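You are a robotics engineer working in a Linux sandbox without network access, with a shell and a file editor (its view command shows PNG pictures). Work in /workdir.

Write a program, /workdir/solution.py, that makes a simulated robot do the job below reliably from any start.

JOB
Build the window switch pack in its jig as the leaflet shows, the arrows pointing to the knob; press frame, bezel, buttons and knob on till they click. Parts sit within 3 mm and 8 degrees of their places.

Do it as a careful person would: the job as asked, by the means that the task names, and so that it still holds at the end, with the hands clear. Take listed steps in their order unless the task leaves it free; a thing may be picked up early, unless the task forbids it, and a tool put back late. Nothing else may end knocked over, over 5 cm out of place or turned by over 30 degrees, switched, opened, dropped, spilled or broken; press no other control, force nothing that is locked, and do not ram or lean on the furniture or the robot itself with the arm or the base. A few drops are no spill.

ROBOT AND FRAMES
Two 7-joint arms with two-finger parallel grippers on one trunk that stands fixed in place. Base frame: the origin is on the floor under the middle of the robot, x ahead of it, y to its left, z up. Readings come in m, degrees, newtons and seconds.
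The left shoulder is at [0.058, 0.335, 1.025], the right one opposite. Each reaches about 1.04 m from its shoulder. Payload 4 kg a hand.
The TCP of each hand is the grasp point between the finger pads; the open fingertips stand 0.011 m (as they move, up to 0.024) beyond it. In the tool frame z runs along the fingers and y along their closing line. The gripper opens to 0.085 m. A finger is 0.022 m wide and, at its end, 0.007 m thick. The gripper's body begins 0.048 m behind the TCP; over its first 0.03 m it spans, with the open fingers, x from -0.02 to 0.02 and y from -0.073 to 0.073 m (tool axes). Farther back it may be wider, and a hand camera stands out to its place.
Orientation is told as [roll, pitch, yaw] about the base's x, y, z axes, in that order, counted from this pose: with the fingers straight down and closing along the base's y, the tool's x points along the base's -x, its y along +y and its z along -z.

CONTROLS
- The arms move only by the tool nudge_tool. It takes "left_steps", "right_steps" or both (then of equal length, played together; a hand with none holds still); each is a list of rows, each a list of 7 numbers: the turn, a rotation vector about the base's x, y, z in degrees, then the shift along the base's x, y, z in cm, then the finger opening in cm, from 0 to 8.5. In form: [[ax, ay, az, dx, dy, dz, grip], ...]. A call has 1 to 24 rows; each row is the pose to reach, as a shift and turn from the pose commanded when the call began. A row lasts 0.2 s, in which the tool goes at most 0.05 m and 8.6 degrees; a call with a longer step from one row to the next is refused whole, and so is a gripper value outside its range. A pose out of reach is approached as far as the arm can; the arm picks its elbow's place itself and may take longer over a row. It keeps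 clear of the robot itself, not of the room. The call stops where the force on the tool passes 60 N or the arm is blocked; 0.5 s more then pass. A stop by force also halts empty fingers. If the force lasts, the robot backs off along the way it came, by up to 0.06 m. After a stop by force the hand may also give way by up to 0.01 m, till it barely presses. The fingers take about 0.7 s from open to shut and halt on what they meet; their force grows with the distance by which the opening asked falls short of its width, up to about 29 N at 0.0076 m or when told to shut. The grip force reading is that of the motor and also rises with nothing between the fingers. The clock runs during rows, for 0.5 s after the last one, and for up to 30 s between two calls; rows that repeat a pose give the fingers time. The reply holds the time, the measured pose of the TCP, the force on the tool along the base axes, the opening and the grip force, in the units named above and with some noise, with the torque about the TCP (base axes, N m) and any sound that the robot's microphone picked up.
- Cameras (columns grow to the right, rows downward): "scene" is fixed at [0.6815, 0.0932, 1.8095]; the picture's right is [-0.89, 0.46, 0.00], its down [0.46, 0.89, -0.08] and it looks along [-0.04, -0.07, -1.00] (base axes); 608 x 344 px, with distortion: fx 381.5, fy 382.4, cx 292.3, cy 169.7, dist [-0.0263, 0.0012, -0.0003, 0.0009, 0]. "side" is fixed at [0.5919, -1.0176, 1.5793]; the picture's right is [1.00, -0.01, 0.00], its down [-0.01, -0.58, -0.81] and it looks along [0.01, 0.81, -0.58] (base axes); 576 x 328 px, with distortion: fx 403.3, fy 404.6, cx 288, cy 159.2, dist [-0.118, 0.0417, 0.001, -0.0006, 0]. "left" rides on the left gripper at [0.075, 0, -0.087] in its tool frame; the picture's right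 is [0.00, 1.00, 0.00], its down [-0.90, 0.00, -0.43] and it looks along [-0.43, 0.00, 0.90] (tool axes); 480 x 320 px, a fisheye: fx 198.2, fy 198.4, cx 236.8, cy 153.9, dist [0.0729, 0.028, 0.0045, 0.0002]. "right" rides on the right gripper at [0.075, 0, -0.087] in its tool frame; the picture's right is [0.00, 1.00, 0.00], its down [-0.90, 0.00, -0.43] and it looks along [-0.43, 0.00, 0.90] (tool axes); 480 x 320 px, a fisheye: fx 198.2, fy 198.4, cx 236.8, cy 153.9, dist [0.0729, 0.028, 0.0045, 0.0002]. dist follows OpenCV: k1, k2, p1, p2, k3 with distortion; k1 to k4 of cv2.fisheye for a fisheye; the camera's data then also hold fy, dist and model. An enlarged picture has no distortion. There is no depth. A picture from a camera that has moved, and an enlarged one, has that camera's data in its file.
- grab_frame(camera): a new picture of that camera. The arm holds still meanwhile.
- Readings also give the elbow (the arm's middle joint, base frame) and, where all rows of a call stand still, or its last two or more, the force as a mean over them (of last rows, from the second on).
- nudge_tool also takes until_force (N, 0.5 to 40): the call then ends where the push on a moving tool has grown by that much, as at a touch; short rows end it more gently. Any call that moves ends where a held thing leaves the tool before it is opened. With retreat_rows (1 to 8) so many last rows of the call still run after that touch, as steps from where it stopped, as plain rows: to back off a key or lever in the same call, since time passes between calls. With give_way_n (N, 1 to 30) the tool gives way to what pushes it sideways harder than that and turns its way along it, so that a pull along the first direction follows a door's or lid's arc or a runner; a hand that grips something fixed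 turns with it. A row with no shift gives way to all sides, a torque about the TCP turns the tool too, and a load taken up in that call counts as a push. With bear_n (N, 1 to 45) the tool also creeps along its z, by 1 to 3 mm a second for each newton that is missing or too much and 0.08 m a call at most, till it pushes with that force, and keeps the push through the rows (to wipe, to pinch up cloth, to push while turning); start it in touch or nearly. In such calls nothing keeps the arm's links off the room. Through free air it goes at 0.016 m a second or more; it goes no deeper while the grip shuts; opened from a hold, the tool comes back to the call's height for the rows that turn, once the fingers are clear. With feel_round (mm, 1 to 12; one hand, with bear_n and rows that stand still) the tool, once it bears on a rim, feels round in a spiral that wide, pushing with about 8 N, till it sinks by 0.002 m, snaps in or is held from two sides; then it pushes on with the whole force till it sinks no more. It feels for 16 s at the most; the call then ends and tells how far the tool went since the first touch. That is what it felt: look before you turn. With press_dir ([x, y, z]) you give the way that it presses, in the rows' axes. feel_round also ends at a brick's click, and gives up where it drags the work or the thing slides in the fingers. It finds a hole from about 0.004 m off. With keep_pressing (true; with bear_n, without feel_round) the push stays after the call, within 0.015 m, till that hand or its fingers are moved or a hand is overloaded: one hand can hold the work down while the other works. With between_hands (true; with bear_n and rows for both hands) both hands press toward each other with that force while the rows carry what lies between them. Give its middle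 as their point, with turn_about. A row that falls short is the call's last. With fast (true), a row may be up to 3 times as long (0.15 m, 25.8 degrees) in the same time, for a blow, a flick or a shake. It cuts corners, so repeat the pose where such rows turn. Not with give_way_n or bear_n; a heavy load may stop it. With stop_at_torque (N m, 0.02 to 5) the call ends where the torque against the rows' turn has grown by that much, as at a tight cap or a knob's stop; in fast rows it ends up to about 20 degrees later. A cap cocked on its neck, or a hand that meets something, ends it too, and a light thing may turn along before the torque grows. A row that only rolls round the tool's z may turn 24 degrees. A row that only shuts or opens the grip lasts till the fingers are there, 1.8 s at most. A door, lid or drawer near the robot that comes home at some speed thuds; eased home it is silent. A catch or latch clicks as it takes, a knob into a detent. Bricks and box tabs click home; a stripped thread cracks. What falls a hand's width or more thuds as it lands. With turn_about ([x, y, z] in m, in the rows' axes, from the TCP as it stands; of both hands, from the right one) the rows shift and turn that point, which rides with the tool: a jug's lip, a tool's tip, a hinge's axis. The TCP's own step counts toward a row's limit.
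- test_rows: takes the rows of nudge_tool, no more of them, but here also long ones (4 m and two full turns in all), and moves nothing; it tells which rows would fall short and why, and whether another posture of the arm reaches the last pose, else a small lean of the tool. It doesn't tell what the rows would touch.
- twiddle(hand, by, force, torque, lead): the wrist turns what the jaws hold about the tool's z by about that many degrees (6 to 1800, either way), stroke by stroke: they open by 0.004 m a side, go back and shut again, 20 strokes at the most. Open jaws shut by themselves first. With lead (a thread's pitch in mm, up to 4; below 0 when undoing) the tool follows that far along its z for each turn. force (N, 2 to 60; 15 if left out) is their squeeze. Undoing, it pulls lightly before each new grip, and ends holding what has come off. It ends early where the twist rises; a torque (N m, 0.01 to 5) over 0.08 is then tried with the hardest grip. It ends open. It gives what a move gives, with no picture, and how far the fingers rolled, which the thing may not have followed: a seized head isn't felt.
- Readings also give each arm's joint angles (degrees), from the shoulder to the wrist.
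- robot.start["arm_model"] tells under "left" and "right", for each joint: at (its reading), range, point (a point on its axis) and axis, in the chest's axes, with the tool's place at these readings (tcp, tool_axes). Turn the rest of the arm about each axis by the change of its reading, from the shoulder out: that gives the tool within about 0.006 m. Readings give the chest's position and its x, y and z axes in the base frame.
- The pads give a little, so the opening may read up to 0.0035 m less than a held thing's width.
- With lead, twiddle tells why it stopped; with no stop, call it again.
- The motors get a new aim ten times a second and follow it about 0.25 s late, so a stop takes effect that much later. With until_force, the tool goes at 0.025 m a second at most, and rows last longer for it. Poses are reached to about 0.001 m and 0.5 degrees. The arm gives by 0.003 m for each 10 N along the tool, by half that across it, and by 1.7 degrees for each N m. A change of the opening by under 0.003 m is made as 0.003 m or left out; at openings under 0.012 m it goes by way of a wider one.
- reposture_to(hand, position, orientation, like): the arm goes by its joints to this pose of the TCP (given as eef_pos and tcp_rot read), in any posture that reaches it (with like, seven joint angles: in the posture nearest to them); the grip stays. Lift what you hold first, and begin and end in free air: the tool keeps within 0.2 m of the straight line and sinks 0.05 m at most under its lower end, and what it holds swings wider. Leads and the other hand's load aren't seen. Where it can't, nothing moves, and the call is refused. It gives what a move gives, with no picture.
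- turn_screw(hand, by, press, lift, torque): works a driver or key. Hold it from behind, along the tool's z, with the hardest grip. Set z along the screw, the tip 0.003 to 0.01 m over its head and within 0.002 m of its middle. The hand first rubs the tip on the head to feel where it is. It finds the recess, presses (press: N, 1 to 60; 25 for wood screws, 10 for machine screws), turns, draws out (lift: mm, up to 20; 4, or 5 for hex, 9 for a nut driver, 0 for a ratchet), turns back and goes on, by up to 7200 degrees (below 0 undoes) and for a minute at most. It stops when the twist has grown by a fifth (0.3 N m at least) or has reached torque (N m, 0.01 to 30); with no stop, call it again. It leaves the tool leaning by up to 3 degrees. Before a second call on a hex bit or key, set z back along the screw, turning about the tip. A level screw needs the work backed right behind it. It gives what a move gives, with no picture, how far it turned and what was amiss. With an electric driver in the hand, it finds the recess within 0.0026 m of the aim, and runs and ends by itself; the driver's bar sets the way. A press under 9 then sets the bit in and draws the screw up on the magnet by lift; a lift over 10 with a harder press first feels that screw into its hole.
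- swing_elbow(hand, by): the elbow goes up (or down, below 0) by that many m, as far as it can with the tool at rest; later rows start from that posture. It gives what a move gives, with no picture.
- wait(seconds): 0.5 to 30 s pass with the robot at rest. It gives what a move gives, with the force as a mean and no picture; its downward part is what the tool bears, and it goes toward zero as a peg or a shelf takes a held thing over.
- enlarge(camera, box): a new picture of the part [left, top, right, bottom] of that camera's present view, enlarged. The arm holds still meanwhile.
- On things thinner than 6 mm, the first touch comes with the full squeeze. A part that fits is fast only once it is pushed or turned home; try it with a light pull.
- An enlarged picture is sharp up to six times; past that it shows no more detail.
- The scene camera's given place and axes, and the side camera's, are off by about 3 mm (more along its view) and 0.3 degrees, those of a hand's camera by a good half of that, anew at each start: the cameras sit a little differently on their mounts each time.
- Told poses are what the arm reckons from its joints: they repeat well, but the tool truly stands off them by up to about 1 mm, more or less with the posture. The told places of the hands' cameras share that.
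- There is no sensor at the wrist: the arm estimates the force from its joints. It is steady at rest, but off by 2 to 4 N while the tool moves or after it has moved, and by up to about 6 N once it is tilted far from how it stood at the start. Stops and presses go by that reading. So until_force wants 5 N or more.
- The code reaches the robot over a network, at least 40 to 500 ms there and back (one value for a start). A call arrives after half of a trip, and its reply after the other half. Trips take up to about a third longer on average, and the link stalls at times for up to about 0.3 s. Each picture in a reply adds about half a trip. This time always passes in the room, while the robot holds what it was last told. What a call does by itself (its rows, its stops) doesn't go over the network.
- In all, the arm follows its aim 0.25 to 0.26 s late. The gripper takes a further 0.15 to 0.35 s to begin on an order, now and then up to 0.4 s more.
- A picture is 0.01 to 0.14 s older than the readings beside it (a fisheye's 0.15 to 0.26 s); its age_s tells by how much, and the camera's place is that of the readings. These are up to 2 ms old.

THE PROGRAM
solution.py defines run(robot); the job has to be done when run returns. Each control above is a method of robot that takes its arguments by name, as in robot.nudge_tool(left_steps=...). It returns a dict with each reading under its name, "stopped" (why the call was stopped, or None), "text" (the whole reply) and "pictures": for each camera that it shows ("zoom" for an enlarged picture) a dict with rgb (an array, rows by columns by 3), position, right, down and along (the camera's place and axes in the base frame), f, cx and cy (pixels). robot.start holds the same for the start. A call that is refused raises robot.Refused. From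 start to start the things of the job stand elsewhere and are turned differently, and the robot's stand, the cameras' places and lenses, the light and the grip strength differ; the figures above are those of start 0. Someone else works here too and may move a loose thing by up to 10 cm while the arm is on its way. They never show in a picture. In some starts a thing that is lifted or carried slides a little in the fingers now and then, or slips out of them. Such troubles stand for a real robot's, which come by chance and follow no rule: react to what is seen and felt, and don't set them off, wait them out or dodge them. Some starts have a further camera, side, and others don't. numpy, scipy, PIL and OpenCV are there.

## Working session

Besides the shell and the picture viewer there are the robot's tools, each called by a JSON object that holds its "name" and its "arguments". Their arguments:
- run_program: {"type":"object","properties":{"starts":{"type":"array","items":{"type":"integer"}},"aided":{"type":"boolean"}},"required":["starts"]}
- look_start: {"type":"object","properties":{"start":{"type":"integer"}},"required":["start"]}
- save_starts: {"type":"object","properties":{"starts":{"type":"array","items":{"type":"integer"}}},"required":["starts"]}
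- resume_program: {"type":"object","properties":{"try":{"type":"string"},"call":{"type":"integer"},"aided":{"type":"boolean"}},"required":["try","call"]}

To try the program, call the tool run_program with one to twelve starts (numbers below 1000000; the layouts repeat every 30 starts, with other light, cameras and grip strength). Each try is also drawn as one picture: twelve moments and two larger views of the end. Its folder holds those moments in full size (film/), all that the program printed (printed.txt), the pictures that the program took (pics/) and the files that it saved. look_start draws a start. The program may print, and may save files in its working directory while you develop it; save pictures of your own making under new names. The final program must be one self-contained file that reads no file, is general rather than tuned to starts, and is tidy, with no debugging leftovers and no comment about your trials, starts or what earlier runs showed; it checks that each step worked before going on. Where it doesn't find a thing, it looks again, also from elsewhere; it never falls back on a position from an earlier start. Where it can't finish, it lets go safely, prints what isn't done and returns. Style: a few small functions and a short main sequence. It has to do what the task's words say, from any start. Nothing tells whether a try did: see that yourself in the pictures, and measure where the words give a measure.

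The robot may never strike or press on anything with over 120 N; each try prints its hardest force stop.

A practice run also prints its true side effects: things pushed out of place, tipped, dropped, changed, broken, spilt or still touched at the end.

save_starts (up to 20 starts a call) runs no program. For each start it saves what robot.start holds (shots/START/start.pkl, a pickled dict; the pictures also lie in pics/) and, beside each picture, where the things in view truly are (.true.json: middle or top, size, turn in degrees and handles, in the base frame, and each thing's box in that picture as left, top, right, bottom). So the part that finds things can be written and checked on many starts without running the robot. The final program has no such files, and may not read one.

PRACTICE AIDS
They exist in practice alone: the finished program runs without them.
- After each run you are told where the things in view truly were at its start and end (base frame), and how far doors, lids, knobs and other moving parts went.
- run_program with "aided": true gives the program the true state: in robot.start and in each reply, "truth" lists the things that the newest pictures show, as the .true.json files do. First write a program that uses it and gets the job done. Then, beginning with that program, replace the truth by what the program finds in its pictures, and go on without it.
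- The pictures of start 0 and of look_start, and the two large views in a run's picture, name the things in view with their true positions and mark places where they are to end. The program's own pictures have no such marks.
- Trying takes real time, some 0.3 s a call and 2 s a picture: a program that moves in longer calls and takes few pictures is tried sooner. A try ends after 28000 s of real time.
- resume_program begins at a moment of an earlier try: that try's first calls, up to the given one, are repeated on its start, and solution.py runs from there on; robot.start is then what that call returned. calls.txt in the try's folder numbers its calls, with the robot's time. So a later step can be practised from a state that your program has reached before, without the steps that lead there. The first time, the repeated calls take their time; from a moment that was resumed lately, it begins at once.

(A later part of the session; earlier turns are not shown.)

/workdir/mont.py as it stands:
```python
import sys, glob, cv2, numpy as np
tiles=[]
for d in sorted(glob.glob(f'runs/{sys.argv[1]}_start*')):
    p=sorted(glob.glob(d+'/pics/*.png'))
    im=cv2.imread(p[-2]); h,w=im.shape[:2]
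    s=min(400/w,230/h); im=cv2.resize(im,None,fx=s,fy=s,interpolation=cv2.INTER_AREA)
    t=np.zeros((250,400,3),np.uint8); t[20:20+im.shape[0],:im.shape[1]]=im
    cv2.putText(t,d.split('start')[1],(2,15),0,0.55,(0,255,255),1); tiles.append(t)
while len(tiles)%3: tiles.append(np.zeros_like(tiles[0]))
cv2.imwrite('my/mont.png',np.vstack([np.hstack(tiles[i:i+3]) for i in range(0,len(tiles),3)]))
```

View /workdir/my/mont.png

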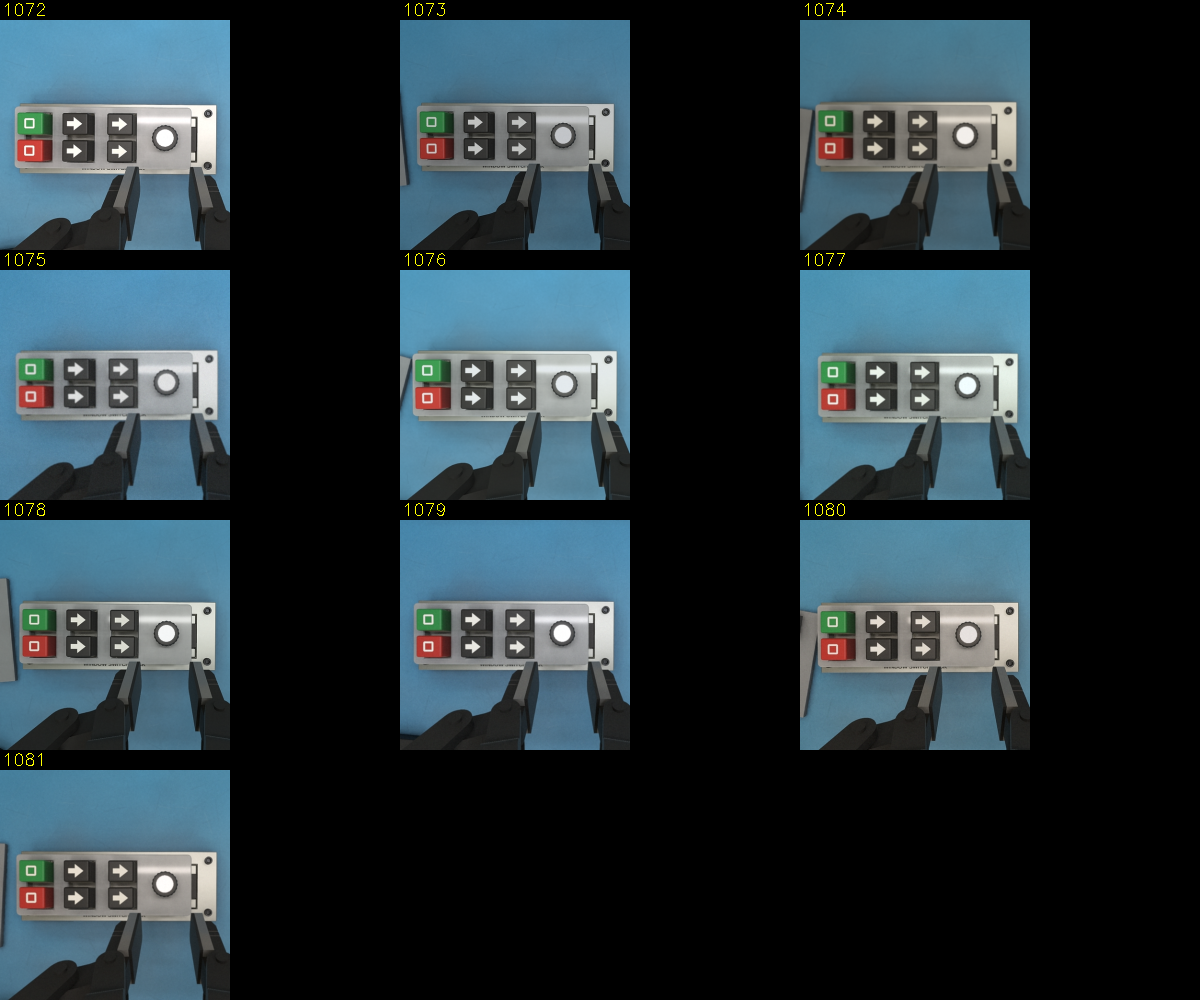

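View /workdir/runs/040_start1076/film.png

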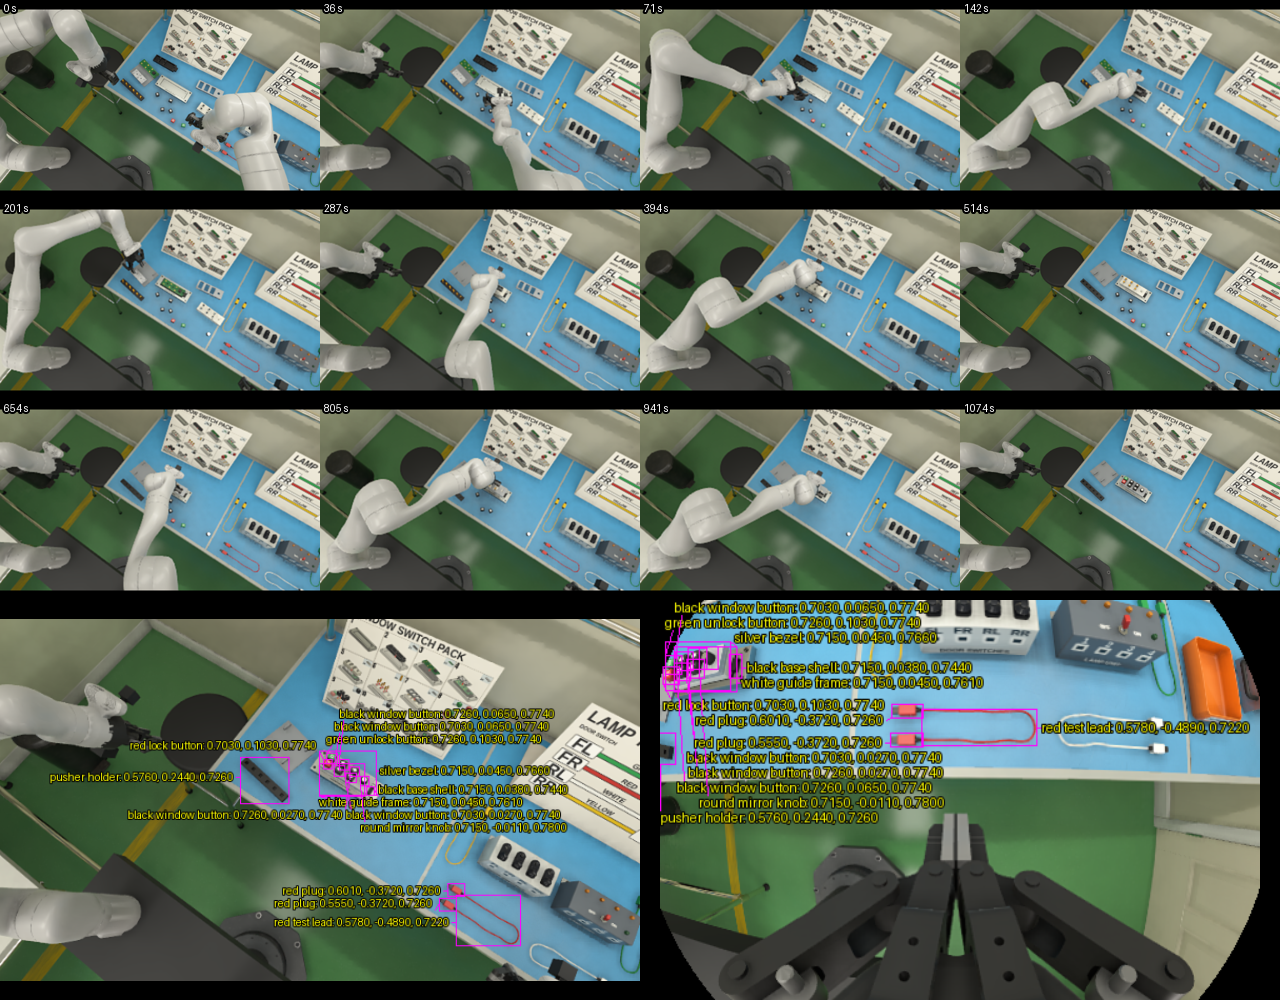

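{"name": "run_program", "arguments": {"starts": [1082,1083,1084,1085,1086,1087,1088,1089,1090,1091]}}

```text
start 1082: the program ran to its end; ended at 1165 s after 768 calls; force stops 0; side effects: none; picture: runs/041_start1082/film.png
truly, at the start (base frame, m): black base shell middle [0.818, 0.255, 0.734], turned -92.0 degrees; green circuit board middle [0.747, 0.303, 0.74], turned -83.0 degrees; grey keypad middle [0.667, 0.294, 0.737], turned -83.0 degrees; yellow pusher middle [0.571, 0.348, 0.736], turned -97.0 degrees; yellow pusher middle [0.567, 0.318, 0.736], turned -97.0 degrees; yellow pusher middle [0.563, 0.289, 0.736], turned -97.0 degrees; yellow pusher middle [0.559, 0.259, 0.736], turned -97.0 degrees; yellow pusher middle [0.556, 0.229, 0.736], turned -97.0 degrees; white guide frame middle [0.674, -0.198, 0.741], turned -81.0 degrees; silver bezel middle [0.845, -0.171, 0.726], turned -67.0 degrees; red lock button middle [0.65, -0.068, 0.73], turned -58.0 degrees; green unlock button middle [0.609, -0.21, 0.73], turned -74.0 degrees; black window button middle [0.623, 0.146, 0.73], turned -75.0 degrees; black window button middle [0.647, 0.1, 0.73], turned -82.0 degrees; black window button middle [0.657, -0.02, 0.73], turned -123.0 degrees; black window button middle [0.574, -0.108, 0.73], turned -71.0 degrees
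truly, at the end (base frame, m): black base shell middle [0.715, 0.038, 0.744], turned -90.0 degrees; green circuit board middle [0.715, 0.043, 0.752], turned -90.0 degrees; grey keypad middle [0.715, 0.065, 0.751], turned -90.0 degrees; yellow pusher middle [0.703, 0.103, 0.767], turned -103.0 degrees; white guide frame middle [0.715, 0.045, 0.761], turned -90.0 degrees; silver bezel middle [0.715, 0.045, 0.766], turned -90.0 degrees; red lock button middle [0.704, 0.103, 0.774], turned -90.0 degrees; green unlock button middle [0.727, 0.103, 0.774], turned -90.0 degrees; black window button middle [0.726, 0.065, 0.774], turned -90.0 degrees; black window button middle [0.703, 0.065, 0.774], turned -90.0 degrees; black window button middle [0.703, 0.027, 0.774], turned -90.0 degrees; black window button middle [0.726, 0.027, 0.774], turned -90.0 degrees; round mirror knob middle [0.715, -0.011, 0.78], turned -76.0 degrees; red plug middle [0.555, -0.372, 0.726], turned 0.0 degrees; red test lead middle [0.578, -0.489, 0.722]; red plug middle [0.601, -0.372, 0.726], turned 0.0 degrees
Mishap with the pusher: a part slipped from the left hand's grip

start 1083: the program ran to its end; ended at 1046 s after 671 calls; force stops 0; side effects: none; picture: runs/041_start1083/film.png
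truly, at the start (base frame, m): black base shell middle [0.842, 0.221, 0.734], turned -102.0 degrees; green circuit board middle [0.737, 0.294, 0.74], turned -86.0 degrees; grey keypad middle [0.658, 0.289, 0.737], turned -86.0 degrees; yellow pusher middle [0.542, 0.29, 0.736], turned -78.0 degrees; yellow pusher middle [0.549, 0.26, 0.736], turned -78.0 degrees; yellow pusher middle [0.555, 0.231, 0.736], turned -78.0 degrees; yellow pusher middle [0.561, 0.202, 0.736], turned -78.0 degrees; yellow pusher middle [0.567, 0.172, 0.736], turned -78.0 degrees; yellow pusher middle [0.574, 0.143, 0.736], turned -78.0 degrees; white guide frame middle [0.677, -0.201, 0.741], turned -79.0 degrees; silver bezel middle [0.824, -0.088, 0.726], turned -68.0 degrees; red lock button middle [0.651, -0.083, 0.73], turned -104.0 degrees; green unlock button middle [0.554, -0.206, 0.73], turned -127.0 degrees; black window button middle [0.648, 0.056, 0.73], turned -114.0 degrees; black window button middle [0.564, -0.026, 0.73], turned -77.0 degrees; black window button middle [0.645, 0.113, 0.73], turned -127.0 degrees
truly, at the end (base frame, m): black base shell middle [0.715, 0.038, 0.744], turned -90.0 degrees; green circuit board middle [0.716, 0.044, 0.752], turned -90.0 degrees; grey keypad middle [0.715, 0.065, 0.751], turned -90.0 degrees; yellow pusher middle [0.704, 0.103, 0.767], turned -76.0 degrees; yellow pusher middle [0.727, 0.066, 0.767], turned -75.0 degrees; yellow pusher middle [0.704, 0.065, 0.767], turned -76.0 degrees; yellow pusher middle [0.727, 0.028, 0.767], turned -74.0 degrees; yellow pusher middle [0.704, 0.028, 0.767], turned -76.0 degrees; white guide frame middle [0.715, 0.045, 0.761], turned -90.0 degrees; silver bezel middle [0.715, 0.045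, 0.766], turned -90.0 degrees; red lock button middle [0.704, 0.103, 0.774], turned -90.0 degrees; green unlock button middle [0.727, 0.103, 0.774], turned -90.0 degrees; black window button middle [0.704, 0.065, 0.774], turned -90.0 degrees; black window button middle [0.727, 0.065, 0.774], turned -90.0 degrees; black window button middle [0.727, 0.027, 0.774], turned -90.0 degrees; black window button middle [0.704, 0.027, 0.774], turned -90.0 degrees
Mishap with the window button: the window button is no longer where it was

start 1084: the program ran to its end; ended at 973 s after 657 calls; force stops 0; side effects: none; picture: runs/041_start1084/film.png
truly, at the start (base frame, m): black base shell middle [0.836, 0.237, 0.734], turned -90.0 degrees; green circuit board middle [0.73, 0.238, 0.74], turned -80.0 degrees; grey keypad middle [0.651, 0.226, 0.737], turned -80.0 degrees; yellow pusher middle [0.569, 0.344, 0.736], turned -95.0 degrees; yellow pusher middle [0.566, 0.314, 0.736], turned -95.0 degrees; yellow pusher middle [0.563, 0.284, 0.736], turned -95.0 degrees; yellow pusher middle [0.561, 0.254, 0.736], turned -95.0 degrees; yellow pusher middle [0.558, 0.224, 0.736], turned -95.0 degrees; yellow pusher middle [0.555, 0.194, 0.736], turned -95.0 degrees; white guide frame middle [0.677, -0.147, 0.741], turned -103.0 degrees; silver bezel middle [0.82, -0.103, 0.726], turned -93.0 degrees; red lock button middle [0.592, -0.144, 0.73], turned -75.0 degrees; green unlock button middle [0.654, -0.257, 0.73], turned -124.0 degrees; black window button middle [0.561, 0.021, 0.73], turned -75.0 degrees; black window button middle [0.625, 0.014, 0.73], turned -90.0 degrees; black window button middle [0.61, 0.058, 0.73], turned -113.0 degrees
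truly, at the end (base frame, m): black base shell middle [0.715, 0.038, 0.744], turned -90.0 degrees; green circuit board middle [0.715, 0.044, 0.752], turned -90.0 degrees; grey keypad middle [0.715, 0.065, 0.751], turned -90.0 degrees; white guide frame middle [0.715, 0.045, 0.761], turned -90.0 degrees; silver bezel middle [0.715, 0.045, 0.766], turned -90.0 degrees; red lock button middle [0.704, 0.103, 0.774], turned -90.0 degrees; green unlock button middle [0.727, 0.103, 0.774], turned -90.0 degrees; black window button middle [0.726, 0.027, 0.774], turned -90.0 degrees; black window button middle [0.727, 0.065, 0.774], turned -90.0 degrees; black window button middle [0.703, 0.027, 0.774], turned -90.0 degrees; black window button middle [0.704, 0.065, 0.774], turned -90.0 degrees; round mirror knob middle [0.715, -0.011, 0.78], turned -82.0 degrees; red plug middle [0.555, -0.372, 0.726], turned 0.0 degrees; red test lead middle [0.578, -0.489, 0.722]; red plug middle [0.601, -0.372, 0.726], turned 0.0 degrees; pusher holder middle [0.562, 0.269, 0.726], turned -95.0 degrees

start 1085: the program ran to its end; ended at 852 s after 639 calls; force stops 0; side effects: none; picture: runs/041_start1085/film.png
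truly, at the start (base frame, m): black base shell middle [0.865, 0.281, 0.734], turned -84.0 degrees; green circuit board middle [0.74, 0.252, 0.74], turned -92.0 degrees; grey keypad middle [0.66, 0.256, 0.737], turned -92.0 degrees; yellow pusher middle [0.551, 0.288, 0.736], turned -70.0 degrees; yellow pusher middle [0.561, 0.259, 0.736], turned -70.0 degrees; yellow pusher middle [0.571, 0.231, 0.736], turned -70.0 degrees; yellow pusher middle [0.581, 0.203, 0.736], turned -70.0 degrees; yellow pusher middle [0.601, 0.146, 0.736], turned -70.0 degrees; white guide frame middle [0.698, -0.174, 0.741], turned -92.0 degrees; silver bezel middle [0.81, -0.182, 0.726], turned -64.0 degrees; red lock button middle [0.546, -0.029, 0.73], turned -81.0 degrees; green unlock button middle [0.561, -0.091, 0.73], turned -69.0 degrees; black window button middle [0.666, -0.012, 0.73], turned -90.0 degrees; black window button middle [0.643, 0.055, 0.73], turned -90.0 degrees; black window button middle [0.576, 0.057, 0.73], turned -78.0 degrees; black window button middle [0.592, 0.006, 0.73], turned -108.0 degrees
truly, at the end (base frame, m): black base shell middle [0.715, 0.038, 0.744], turned -90.0 degrees; green circuit board middle [0.715, 0.044, 0.752], turned -90.0 degrees; grey keypad middle [0.716, 0.065, 0.751], turned -90.0 degrees; yellow pusher middle [0.704, 0.027, 0.767], turned -74.0 degrees; white guide frame middle [0.715, 0.045, 0.761], turned -90.0 degrees; silver bezel middle [0.715, 0.045, 0.766], turned -90.0 degrees; red lock button middle [0.704, 0.103, 0.774], turned -90.0 degrees; green unlock button middle [0.727, 0.103, 0.774], turned -90.0 degrees; black window button middle [0.704, 0.027, 0.774], turned -90.0 degrees; black window button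 middle [0.727, 0.065, 0.774], turned -90.0 degrees; black window button middle [0.704, 0.065, 0.774], turned -90.0 degrees; black window button middle [0.727, 0.027, 0.774], turned -90.0 degrees; round mirror knob middle [0.715, -0.011, 0.78], turned -105.0 degrees; red plug middle [0.555, -0.372, 0.726], turned 0.0 degrees; red test lead middle [0.578, -0.489, 0.722]; red plug middle [0.601, -0.372, 0.726], turned 0.0 degrees

start 1086: the program ran to its end; ended at 972 s after 677 calls; force stops 0; side effects: none; picture: runs/041_start1086/film.png
truly, at the start (base frame, m): black base shell middle [0.836, 0.222, 0.734], turned -100.0 degrees; green circuit board middle [0.747, 0.235, 0.74], turned -93.0 degrees; grey keypad middle [0.667, 0.24, 0.737], turned -93.0 degrees; yellow pusher middle [0.552, 0.341, 0.736], turned -72.0 degrees; yellow pusher middle [0.561, 0.312, 0.736], turned -72.0 degrees; yellow pusher middle [0.571, 0.284, 0.736], turned -72.0 degrees; yellow pusher middle [0.58, 0.255, 0.736], turned -72.0 degrees; yellow pusher middle [0.589, 0.227, 0.736], turned -72.0 degrees; white guide frame middle [0.686, -0.176, 0.741], turned -72.0 degrees; silver bezel middle [0.832, -0.171, 0.726], turned -94.0 degrees; red lock button middle [0.561, -0.176, 0.73], turned -97.0 degrees; green unlock button middle [0.598, -0.15, 0.73], turned -81.0 degrees; black window button middle [0.594, 0.111, 0.73], turned -108.0 degrees; black window button middle [0.645, 0.106, 0.73], turned -99.0 degrees; black window button middle [0.62, -0.017, 0.73], turned -115.0 degrees; black window button middle [0.57, -0.019, 0.73], turned -66.0 degrees
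truly, at the end (base frame, m): black base shell middle [0.715, 0.038, 0.744], turned -90.0 degrees; green circuit board middle [0.715, 0.045, 0.752], turned -90.0 degrees; grey keypad middle [0.715, 0.065, 0.751], turned -90.0 degrees; white guide frame middle [0.715, 0.045, 0.761], turned -90.0 degrees; silver bezel middle [0.715, 0.045, 0.766], turned -90.0 degrees; red lock button middle [0.704, 0.103, 0.774], turned -90.0 degrees; green unlock button middle [0.727, 0.103, 0.774], turned -89.0 degrees; black window button middle [0.704, 0.065, 0.774], turned -90.0 degrees; black window button middle [0.727, 0.065, 0.774], turned -90.0 degrees; black window button middle [0.703, 0.027, 0.774], turned -90.0 degrees; black window button middle [0.726, 0.027, 0.774], turned -90.0 degrees; round mirror knob middle [0.715, -0.011, 0.78], turned -123.0 degrees; red plug middle [0.555, -0.372, 0.726], turned 0.0 degrees; red test lead middle [0.578, -0.489, 0.722]; red plug middle [0.601, -0.372, 0.726], turned 0.0 degrees; pusher holder middle [0.575, 0.269, 0.726], turned -72.0 degrees
Mishap with the red button: the red button is no longer where it was

start 1087: the program ran to its end; ended at 854 s after 630 calls; force stops 0; side effects: none; picture: runs/041_start1087/film.png
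truly, at the start (base frame, m): black base shell middle [0.81, 0.298, 0.734], turned -91.0 degrees; green circuit board middle [0.732, 0.262, 0.74], turned -87.0 degrees; grey keypad middle [0.652, 0.259, 0.737], turned -87.0 degrees; yellow pusher middle [0.543, 0.309, 0.736], turned -85.0 degrees; yellow pusher middle [0.546, 0.28, 0.736], turned -85.0 degrees; yellow pusher middle [0.548, 0.25, 0.736], turned -85.0 degrees; yellow pusher middle [0.551, 0.22, 0.736], turned -85.0 degrees; yellow pusher middle [0.553, 0.19, 0.736], turned -85.0 degrees; yellow pusher middle [0.556, 0.16, 0.736], turned -85.0 degrees; white guide frame middle [0.682, -0.2, 0.741], turned -97.0 degrees; silver bezel middle [0.827, -0.088, 0.726], turned -77.0 degrees; red lock button middle [0.652, -0.078, 0.73], turned -71.0 degrees; green unlock button middle [0.611, -0.192, 0.73], turned -114.0 degrees; black window button middle [0.666, 0.115, 0.73], turned -95.0 degrees; black window button middle [0.574, 0.112, 0.73], turned -105.0 degrees; black window button middle [0.649, 0.06, 0.73], turned -99.0 degrees
truly, at the end (base frame, m): black base shell middle [0.715, 0.038, 0.744], turned -90.0 degrees; green circuit board middle [0.715, 0.044, 0.752], turned -90.0 degrees; grey keypad middle [0.715, 0.065, 0.751], turned -90.0 degrees; yellow pusher middle [0.727, 0.102, 0.767], turned -81.0 degrees; yellow pusher middle [0.704, 0.102, 0.767], turned -81.0 degrees; yellow pusher middle [0.727, 0.065, 0.767], turned -82.0 degrees; yellow pusher middle [0.703, 0.065, 0.767], turned -81.0 degrees; yellow pusher middle [0.727, 0.026, 0.767], turned -82.0 degrees; yellow pusher middle [0.703, 0.027, 0.767], turned -82.0 degrees; white guide frame middle [0.715, 0.045, 0.761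], turned -90.0 degrees; silver bezel middle [0.715, 0.045, 0.766], turned -90.0 degrees; red lock button middle [0.704, 0.103, 0.774], turned -90.0 degrees; green unlock button middle [0.727, 0.103, 0.774], turned -90.0 degrees; black window button middle [0.727, 0.027, 0.774], turned -90.0 degrees; black window button middle [0.727, 0.065, 0.774], turned -90.0 degrees; black window button middle [0.704, 0.065, 0.774], turned -90.0 degrees

start 1088: the program ran to its end; ended at 981 s after 717 calls; force stops 0; side effects: none; picture: runs/041_start1088/film.png
truly, at the start (base frame, m): black base shell middle [0.837, 0.255, 0.734], turned -89.0 degrees; green circuit board middle [0.754, 0.283, 0.74], turned -92.0 degrees; grey keypad middle [0.674, 0.287, 0.737], turned -92.0 degrees; yellow pusher middle [0.603, 0.289, 0.736], turned -85.0 degrees; yellow pusher middle [0.606, 0.259, 0.736], turned -85.0 degrees; yellow pusher middle [0.608, 0.23, 0.736], turned -85.0 degrees; yellow pusher middle [0.611, 0.2, 0.736], turned -85.0 degrees; yellow pusher middle [0.613, 0.17, 0.736], turned -85.0 degrees; yellow pusher middle [0.616, 0.14, 0.736], turned -85.0 degrees; white guide frame middle [0.7, -0.149, 0.741], turned -80.0 degrees; silver bezel middle [0.821, -0.106, 0.726], turned -81.0 degrees; red lock button middle [0.543, -0.156, 0.73], turned -88.0 degrees; green unlock button middle [0.552, -0.229, 0.73], turned -133.0 degrees; black window button middle [0.662, 0.055, 0.73], turned -78.0 degrees; black window button middle [0.654, -0.014, 0.73], turned -78.0 degrees; black window button middle [0.596, -0.011, 0.73], turned -83.0 degrees
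truly, at the end (base frame, m): black base shell middle [0.715, 0.038, 0.744], turned -90.0 degrees; green circuit board middle [0.715, 0.044, 0.752], turned -90.0 degrees; grey keypad middle [0.715, 0.065, 0.751], turned -90.0 degrees; white guide frame middle [0.715, 0.045, 0.761], turned -90.0 degrees; silver bezel middle [0.715, 0.045, 0.766], turned -90.0 degrees; red lock button middle [0.704, 0.103, 0.774], turned -90.0 degrees; green unlock button middle [0.727, 0.103, 0.774], turned -90.0 degrees; black window button middle [0.703, 0.027, 0.774], turned -90.0 degrees; black window button middle [0.726, 0.027, 0.774], turned -90.0 degrees; black window button middle [0.704, 0.065, 0.774], turned -90.0 degrees; black window button middle [0.727, 0.065, 0.774], turned -90.0 degrees; round mirror knob middle [0.715, -0.011, 0.78], turned -62.0 degrees; red plug middle [0.555, -0.372, 0.726], turned 0.0 degrees; red test lead middle [0.578, -0.489, 0.722]; red plug middle [0.601, -0.372, 0.726], turned 0.0 degrees; pusher holder middle [0.609, 0.215, 0.726], turned -85.0 degrees
Mishap with the bezel: a part slipped from the right hand's grip

start 1089: the program ran to its end; ended at 923 s after 658 calls; force stops 0; side effects: none; picture: runs/041_start1089/film.png
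truly, at the start (base frame, m): black base shell middle [0.817, 0.204, 0.734], turned -97.0 degrees; green circuit board middle [0.741, 0.282, 0.74], turned -91.0 degrees; grey keypad middle [0.661, 0.284, 0.737], turned -91.0 degrees; yellow pusher middle [0.556, 0.26, 0.736], turned -87.0 degrees; yellow pusher middle [0.557, 0.23, 0.736], turned -87.0 degrees; yellow pusher middle [0.559, 0.2, 0.736], turned -87.0 degrees; yellow pusher middle [0.56, 0.17, 0.736], turned -87.0 degrees; yellow pusher middle [0.561, 0.14, 0.736], turned -87.0 degrees; yellow pusher middle [0.563, 0.11, 0.736], turned -87.0 degrees; white guide frame middle [0.695, -0.209, 0.741], turned -80.0 degrees; silver bezel middle [0.798, -0.147, 0.726], turned -75.0 degrees; red lock button middle [0.557, -0.169, 0.73], turned -109.0 degrees; green unlock button middle [0.598, -0.236, 0.73], turned -118.0 degrees; black window button middle [0.573, -0.021, 0.73], turned -111.0 degrees; black window button middle [0.673, -0.081, 0.73], turned -86.0 degrees; black window button middle [0.562, 0.056, 0.73], turned -70.0 degrees
truly, at the end (base frame, m): black base shell middle [0.715, 0.038, 0.744], turned -90.0 degrees; green circuit board middle [0.715, 0.044, 0.752], turned -90.0 degrees; grey keypad middle [0.716, 0.065, 0.751], turned -90.0 degrees; white guide frame middle [0.715, 0.045, 0.761], turned -90.0 degrees; silver bezel middle [0.715, 0.045, 0.766], turned -90.0 degrees; red lock button middle [0.704, 0.103, 0.774], turned -90.0 degrees; green unlock button middle [0.727, 0.103, 0.774], turned -89.0 degrees; black window button middle [0.704, 0.065, 0.774], turned -90.0 degrees; black window button middle [0.727, 0.027, 0.774], turned -90.0 degrees; black window button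 middle [0.727, 0.065, 0.774], turned -90.0 degrees; black window button middle [0.704, 0.027, 0.774], turned -90.0 degrees; round mirror knob middle [0.715, -0.011, 0.78], turned -104.0 degrees; red plug middle [0.555, -0.372, 0.726], turned 0.0 degrees; red test lead middle [0.578, -0.489, 0.722]; red plug middle [0.601, -0.372, 0.726], turned 0.0 degrees; pusher holder middle [0.559, 0.185, 0.726], turned -87.0 degrees

start 1090: the program ran to its end; ended at 1318 s after 859 calls; force stops 0; side effects: none; picture: runs/041_start1090/film.png
truly, at the start (base frame, m): black base shell middle [0.804, 0.287, 0.734], turned -91.0 degrees; green circuit board middle [0.738, 0.276, 0.74], turned -90.0 degrees; grey keypad middle [0.658, 0.277, 0.737], turned -90.0 degrees; yellow pusher middle [0.56, 0.343, 0.736], turned -85.0 degrees; yellow pusher middle [0.563, 0.313, 0.736], turned -85.0 degrees; yellow pusher middle [0.565, 0.283, 0.736], turned -85.0 degrees; yellow pusher middle [0.568, 0.253, 0.736], turned -85.0 degrees; yellow pusher middle [0.571, 0.223, 0.736], turned -85.0 degrees; yellow pusher middle [0.574, 0.194, 0.736], turned -85.0 degrees; white guide frame middle [0.692, -0.215, 0.741], turned -81.0 degrees; silver bezel middle [0.836, -0.136, 0.726], turned -110.0 degrees; red lock button middle [0.659, -0.045, 0.73], turned -57.0 degrees; green unlock button middle [0.724, -0.098, 0.73], turned -120.0 degrees; black window button middle [0.631, 0.152, 0.73], turned -127.0 degrees; black window button middle [0.571, 0.102, 0.73], turned -71.0 degrees; black window button middle [0.621, 0.082, 0.73], turned -87.0 degrees
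truly, at the end (base frame, m): black base shell middle [0.715, 0.038, 0.744], turned -90.0 degrees; green circuit board middle [0.715, 0.044, 0.752], turned -90.0 degrees; grey keypad middle [0.716, 0.065, 0.751], turned -90.0 degrees; yellow pusher middle [0.704, 0.027, 0.767], turned 74.0 degrees; yellow pusher middle [0.726, 0.103, 0.767], turned -81.0 degrees; yellow pusher middle [0.704, 0.103, 0.767], turned -80.0 degrees; yellow pusher middle [0.727, 0.066, 0.767], turned -72.0 degrees; yellow pusher middle [0.704, 0.065, 0.767], turned -80.0 degrees; yellow pusher middle [0.727, 0.027, 0.767], turned -81.0 degrees; white guide frame middle [0.715, 0.045, 0.761], turned -90.0 degrees; silver bezel middle [0.715, 0.045, 0.766], turned -90.0 degrees; red lock button middle [0.704, 0.103, 0.774], turned 90.0 degrees; green unlock button middle [0.727, 0.103, 0.774], turned -90.0 degrees; black window button middle [0.726, 0.027, 0.774], turned -90.0 degrees; black window button middle [0.704, 0.065, 0.774], turned -90.0 degrees; black window button middle [0.727, 0.065, 0.774], turned -90.0 degrees
Mishap with the pusher: a part slipped from the left hand's grip
Mishap with the red button: a part slipped from the right hand's grip
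Mishap with the red button: a part slipped from the right hand's grip

start 1091: the program ran to its end; ended at 891 s after 625 calls; force stops 0; side effects: none; picture: runs/041_start1091/film.png
truly, at the start (base frame, m): black base shell middle [0.835, 0.199, 0.734], turned -74.0 degrees; green circuit board middle [0.741, 0.298, 0.74], turned -81.0 degrees; grey keypad middle [0.662, 0.286, 0.737], turned -81.0 degrees; yellow pusher middle [0.553, 0.34, 0.736], turned -95.0 degrees; yellow pusher middle [0.551, 0.31, 0.736], turned -95.0 degrees; yellow pusher middle [0.548, 0.28, 0.736], turned -95.0 degrees; yellow pusher middle [0.546, 0.25, 0.736], turned -95.0 degrees; yellow pusher middle [0.543, 0.22, 0.736], turned -95.0 degrees; yellow pusher middle [0.541, 0.19, 0.736], turned -95.0 degrees; white guide frame middle [0.674, -0.171, 0.741], turned -95.0 degrees; silver bezel middle [0.861, -0.192, 0.726], turned -72.0 degrees; red lock button middle [0.561, -0.077, 0.73], turned -100.0 degrees; green unlock button middle [0.566, -0.225, 0.73], turned -106.0 degrees; black window button middle [0.639, 0.078, 0.73], turned -96.0 degrees; black window button middle [0.555, 0.07, 0.73], turned -103.0 degrees; black window button middle [0.61, -0.004, 0.73], turned -110.0 degrees
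truly, at the end (base frame, m): black base shell middle [0.715, 0.038, 0.744], turned -90.0 degrees; green circuit board middle [0.715, 0.044, 0.752], turned -90.0 degrees; grey keypad middle [0.715, 0.065, 0.751], turned -90.0 degrees; yellow pusher middle [0.727, 0.103, 0.767], turned -100.0 degrees; yellow pusher middle [0.704, 0.103, 0.767], turned -101.0 degrees; yellow pusher middle [0.727, 0.065, 0.767], turned -101.0 degrees; yellow pusher middle [0.704, 0.065, 0.767], turned -101.0 degrees; yellow pusher middle [0.727, 0.027, 0.767], turned -101.0 degrees; yellow pusher middle [0.704, 0.027, 0.767], turned -101.0 degrees; white guide frame middle [0.715, 0.045, 0.761], turned -90.0 degrees; silver bezel middle [0.715, 0.045, 0.766], turned -90.0 degrees; red lock button middle [0.704, 0.103, 0.774], turned -90.0 degrees; green unlock button middle [0.727, 0.103, 0.774], turned -90.0 degrees; black window button middle [0.727, 0.065, 0.774], turned -90.0 degrees; black window button middle [0.704, 0.065, 0.774], turned -91.0 degrees; black window button middle [0.704, 0.027, 0.774], turned -90.0 degrees
```

```bash
cd /workdir; python3 mont.py 041
```

```text
(no output)
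```

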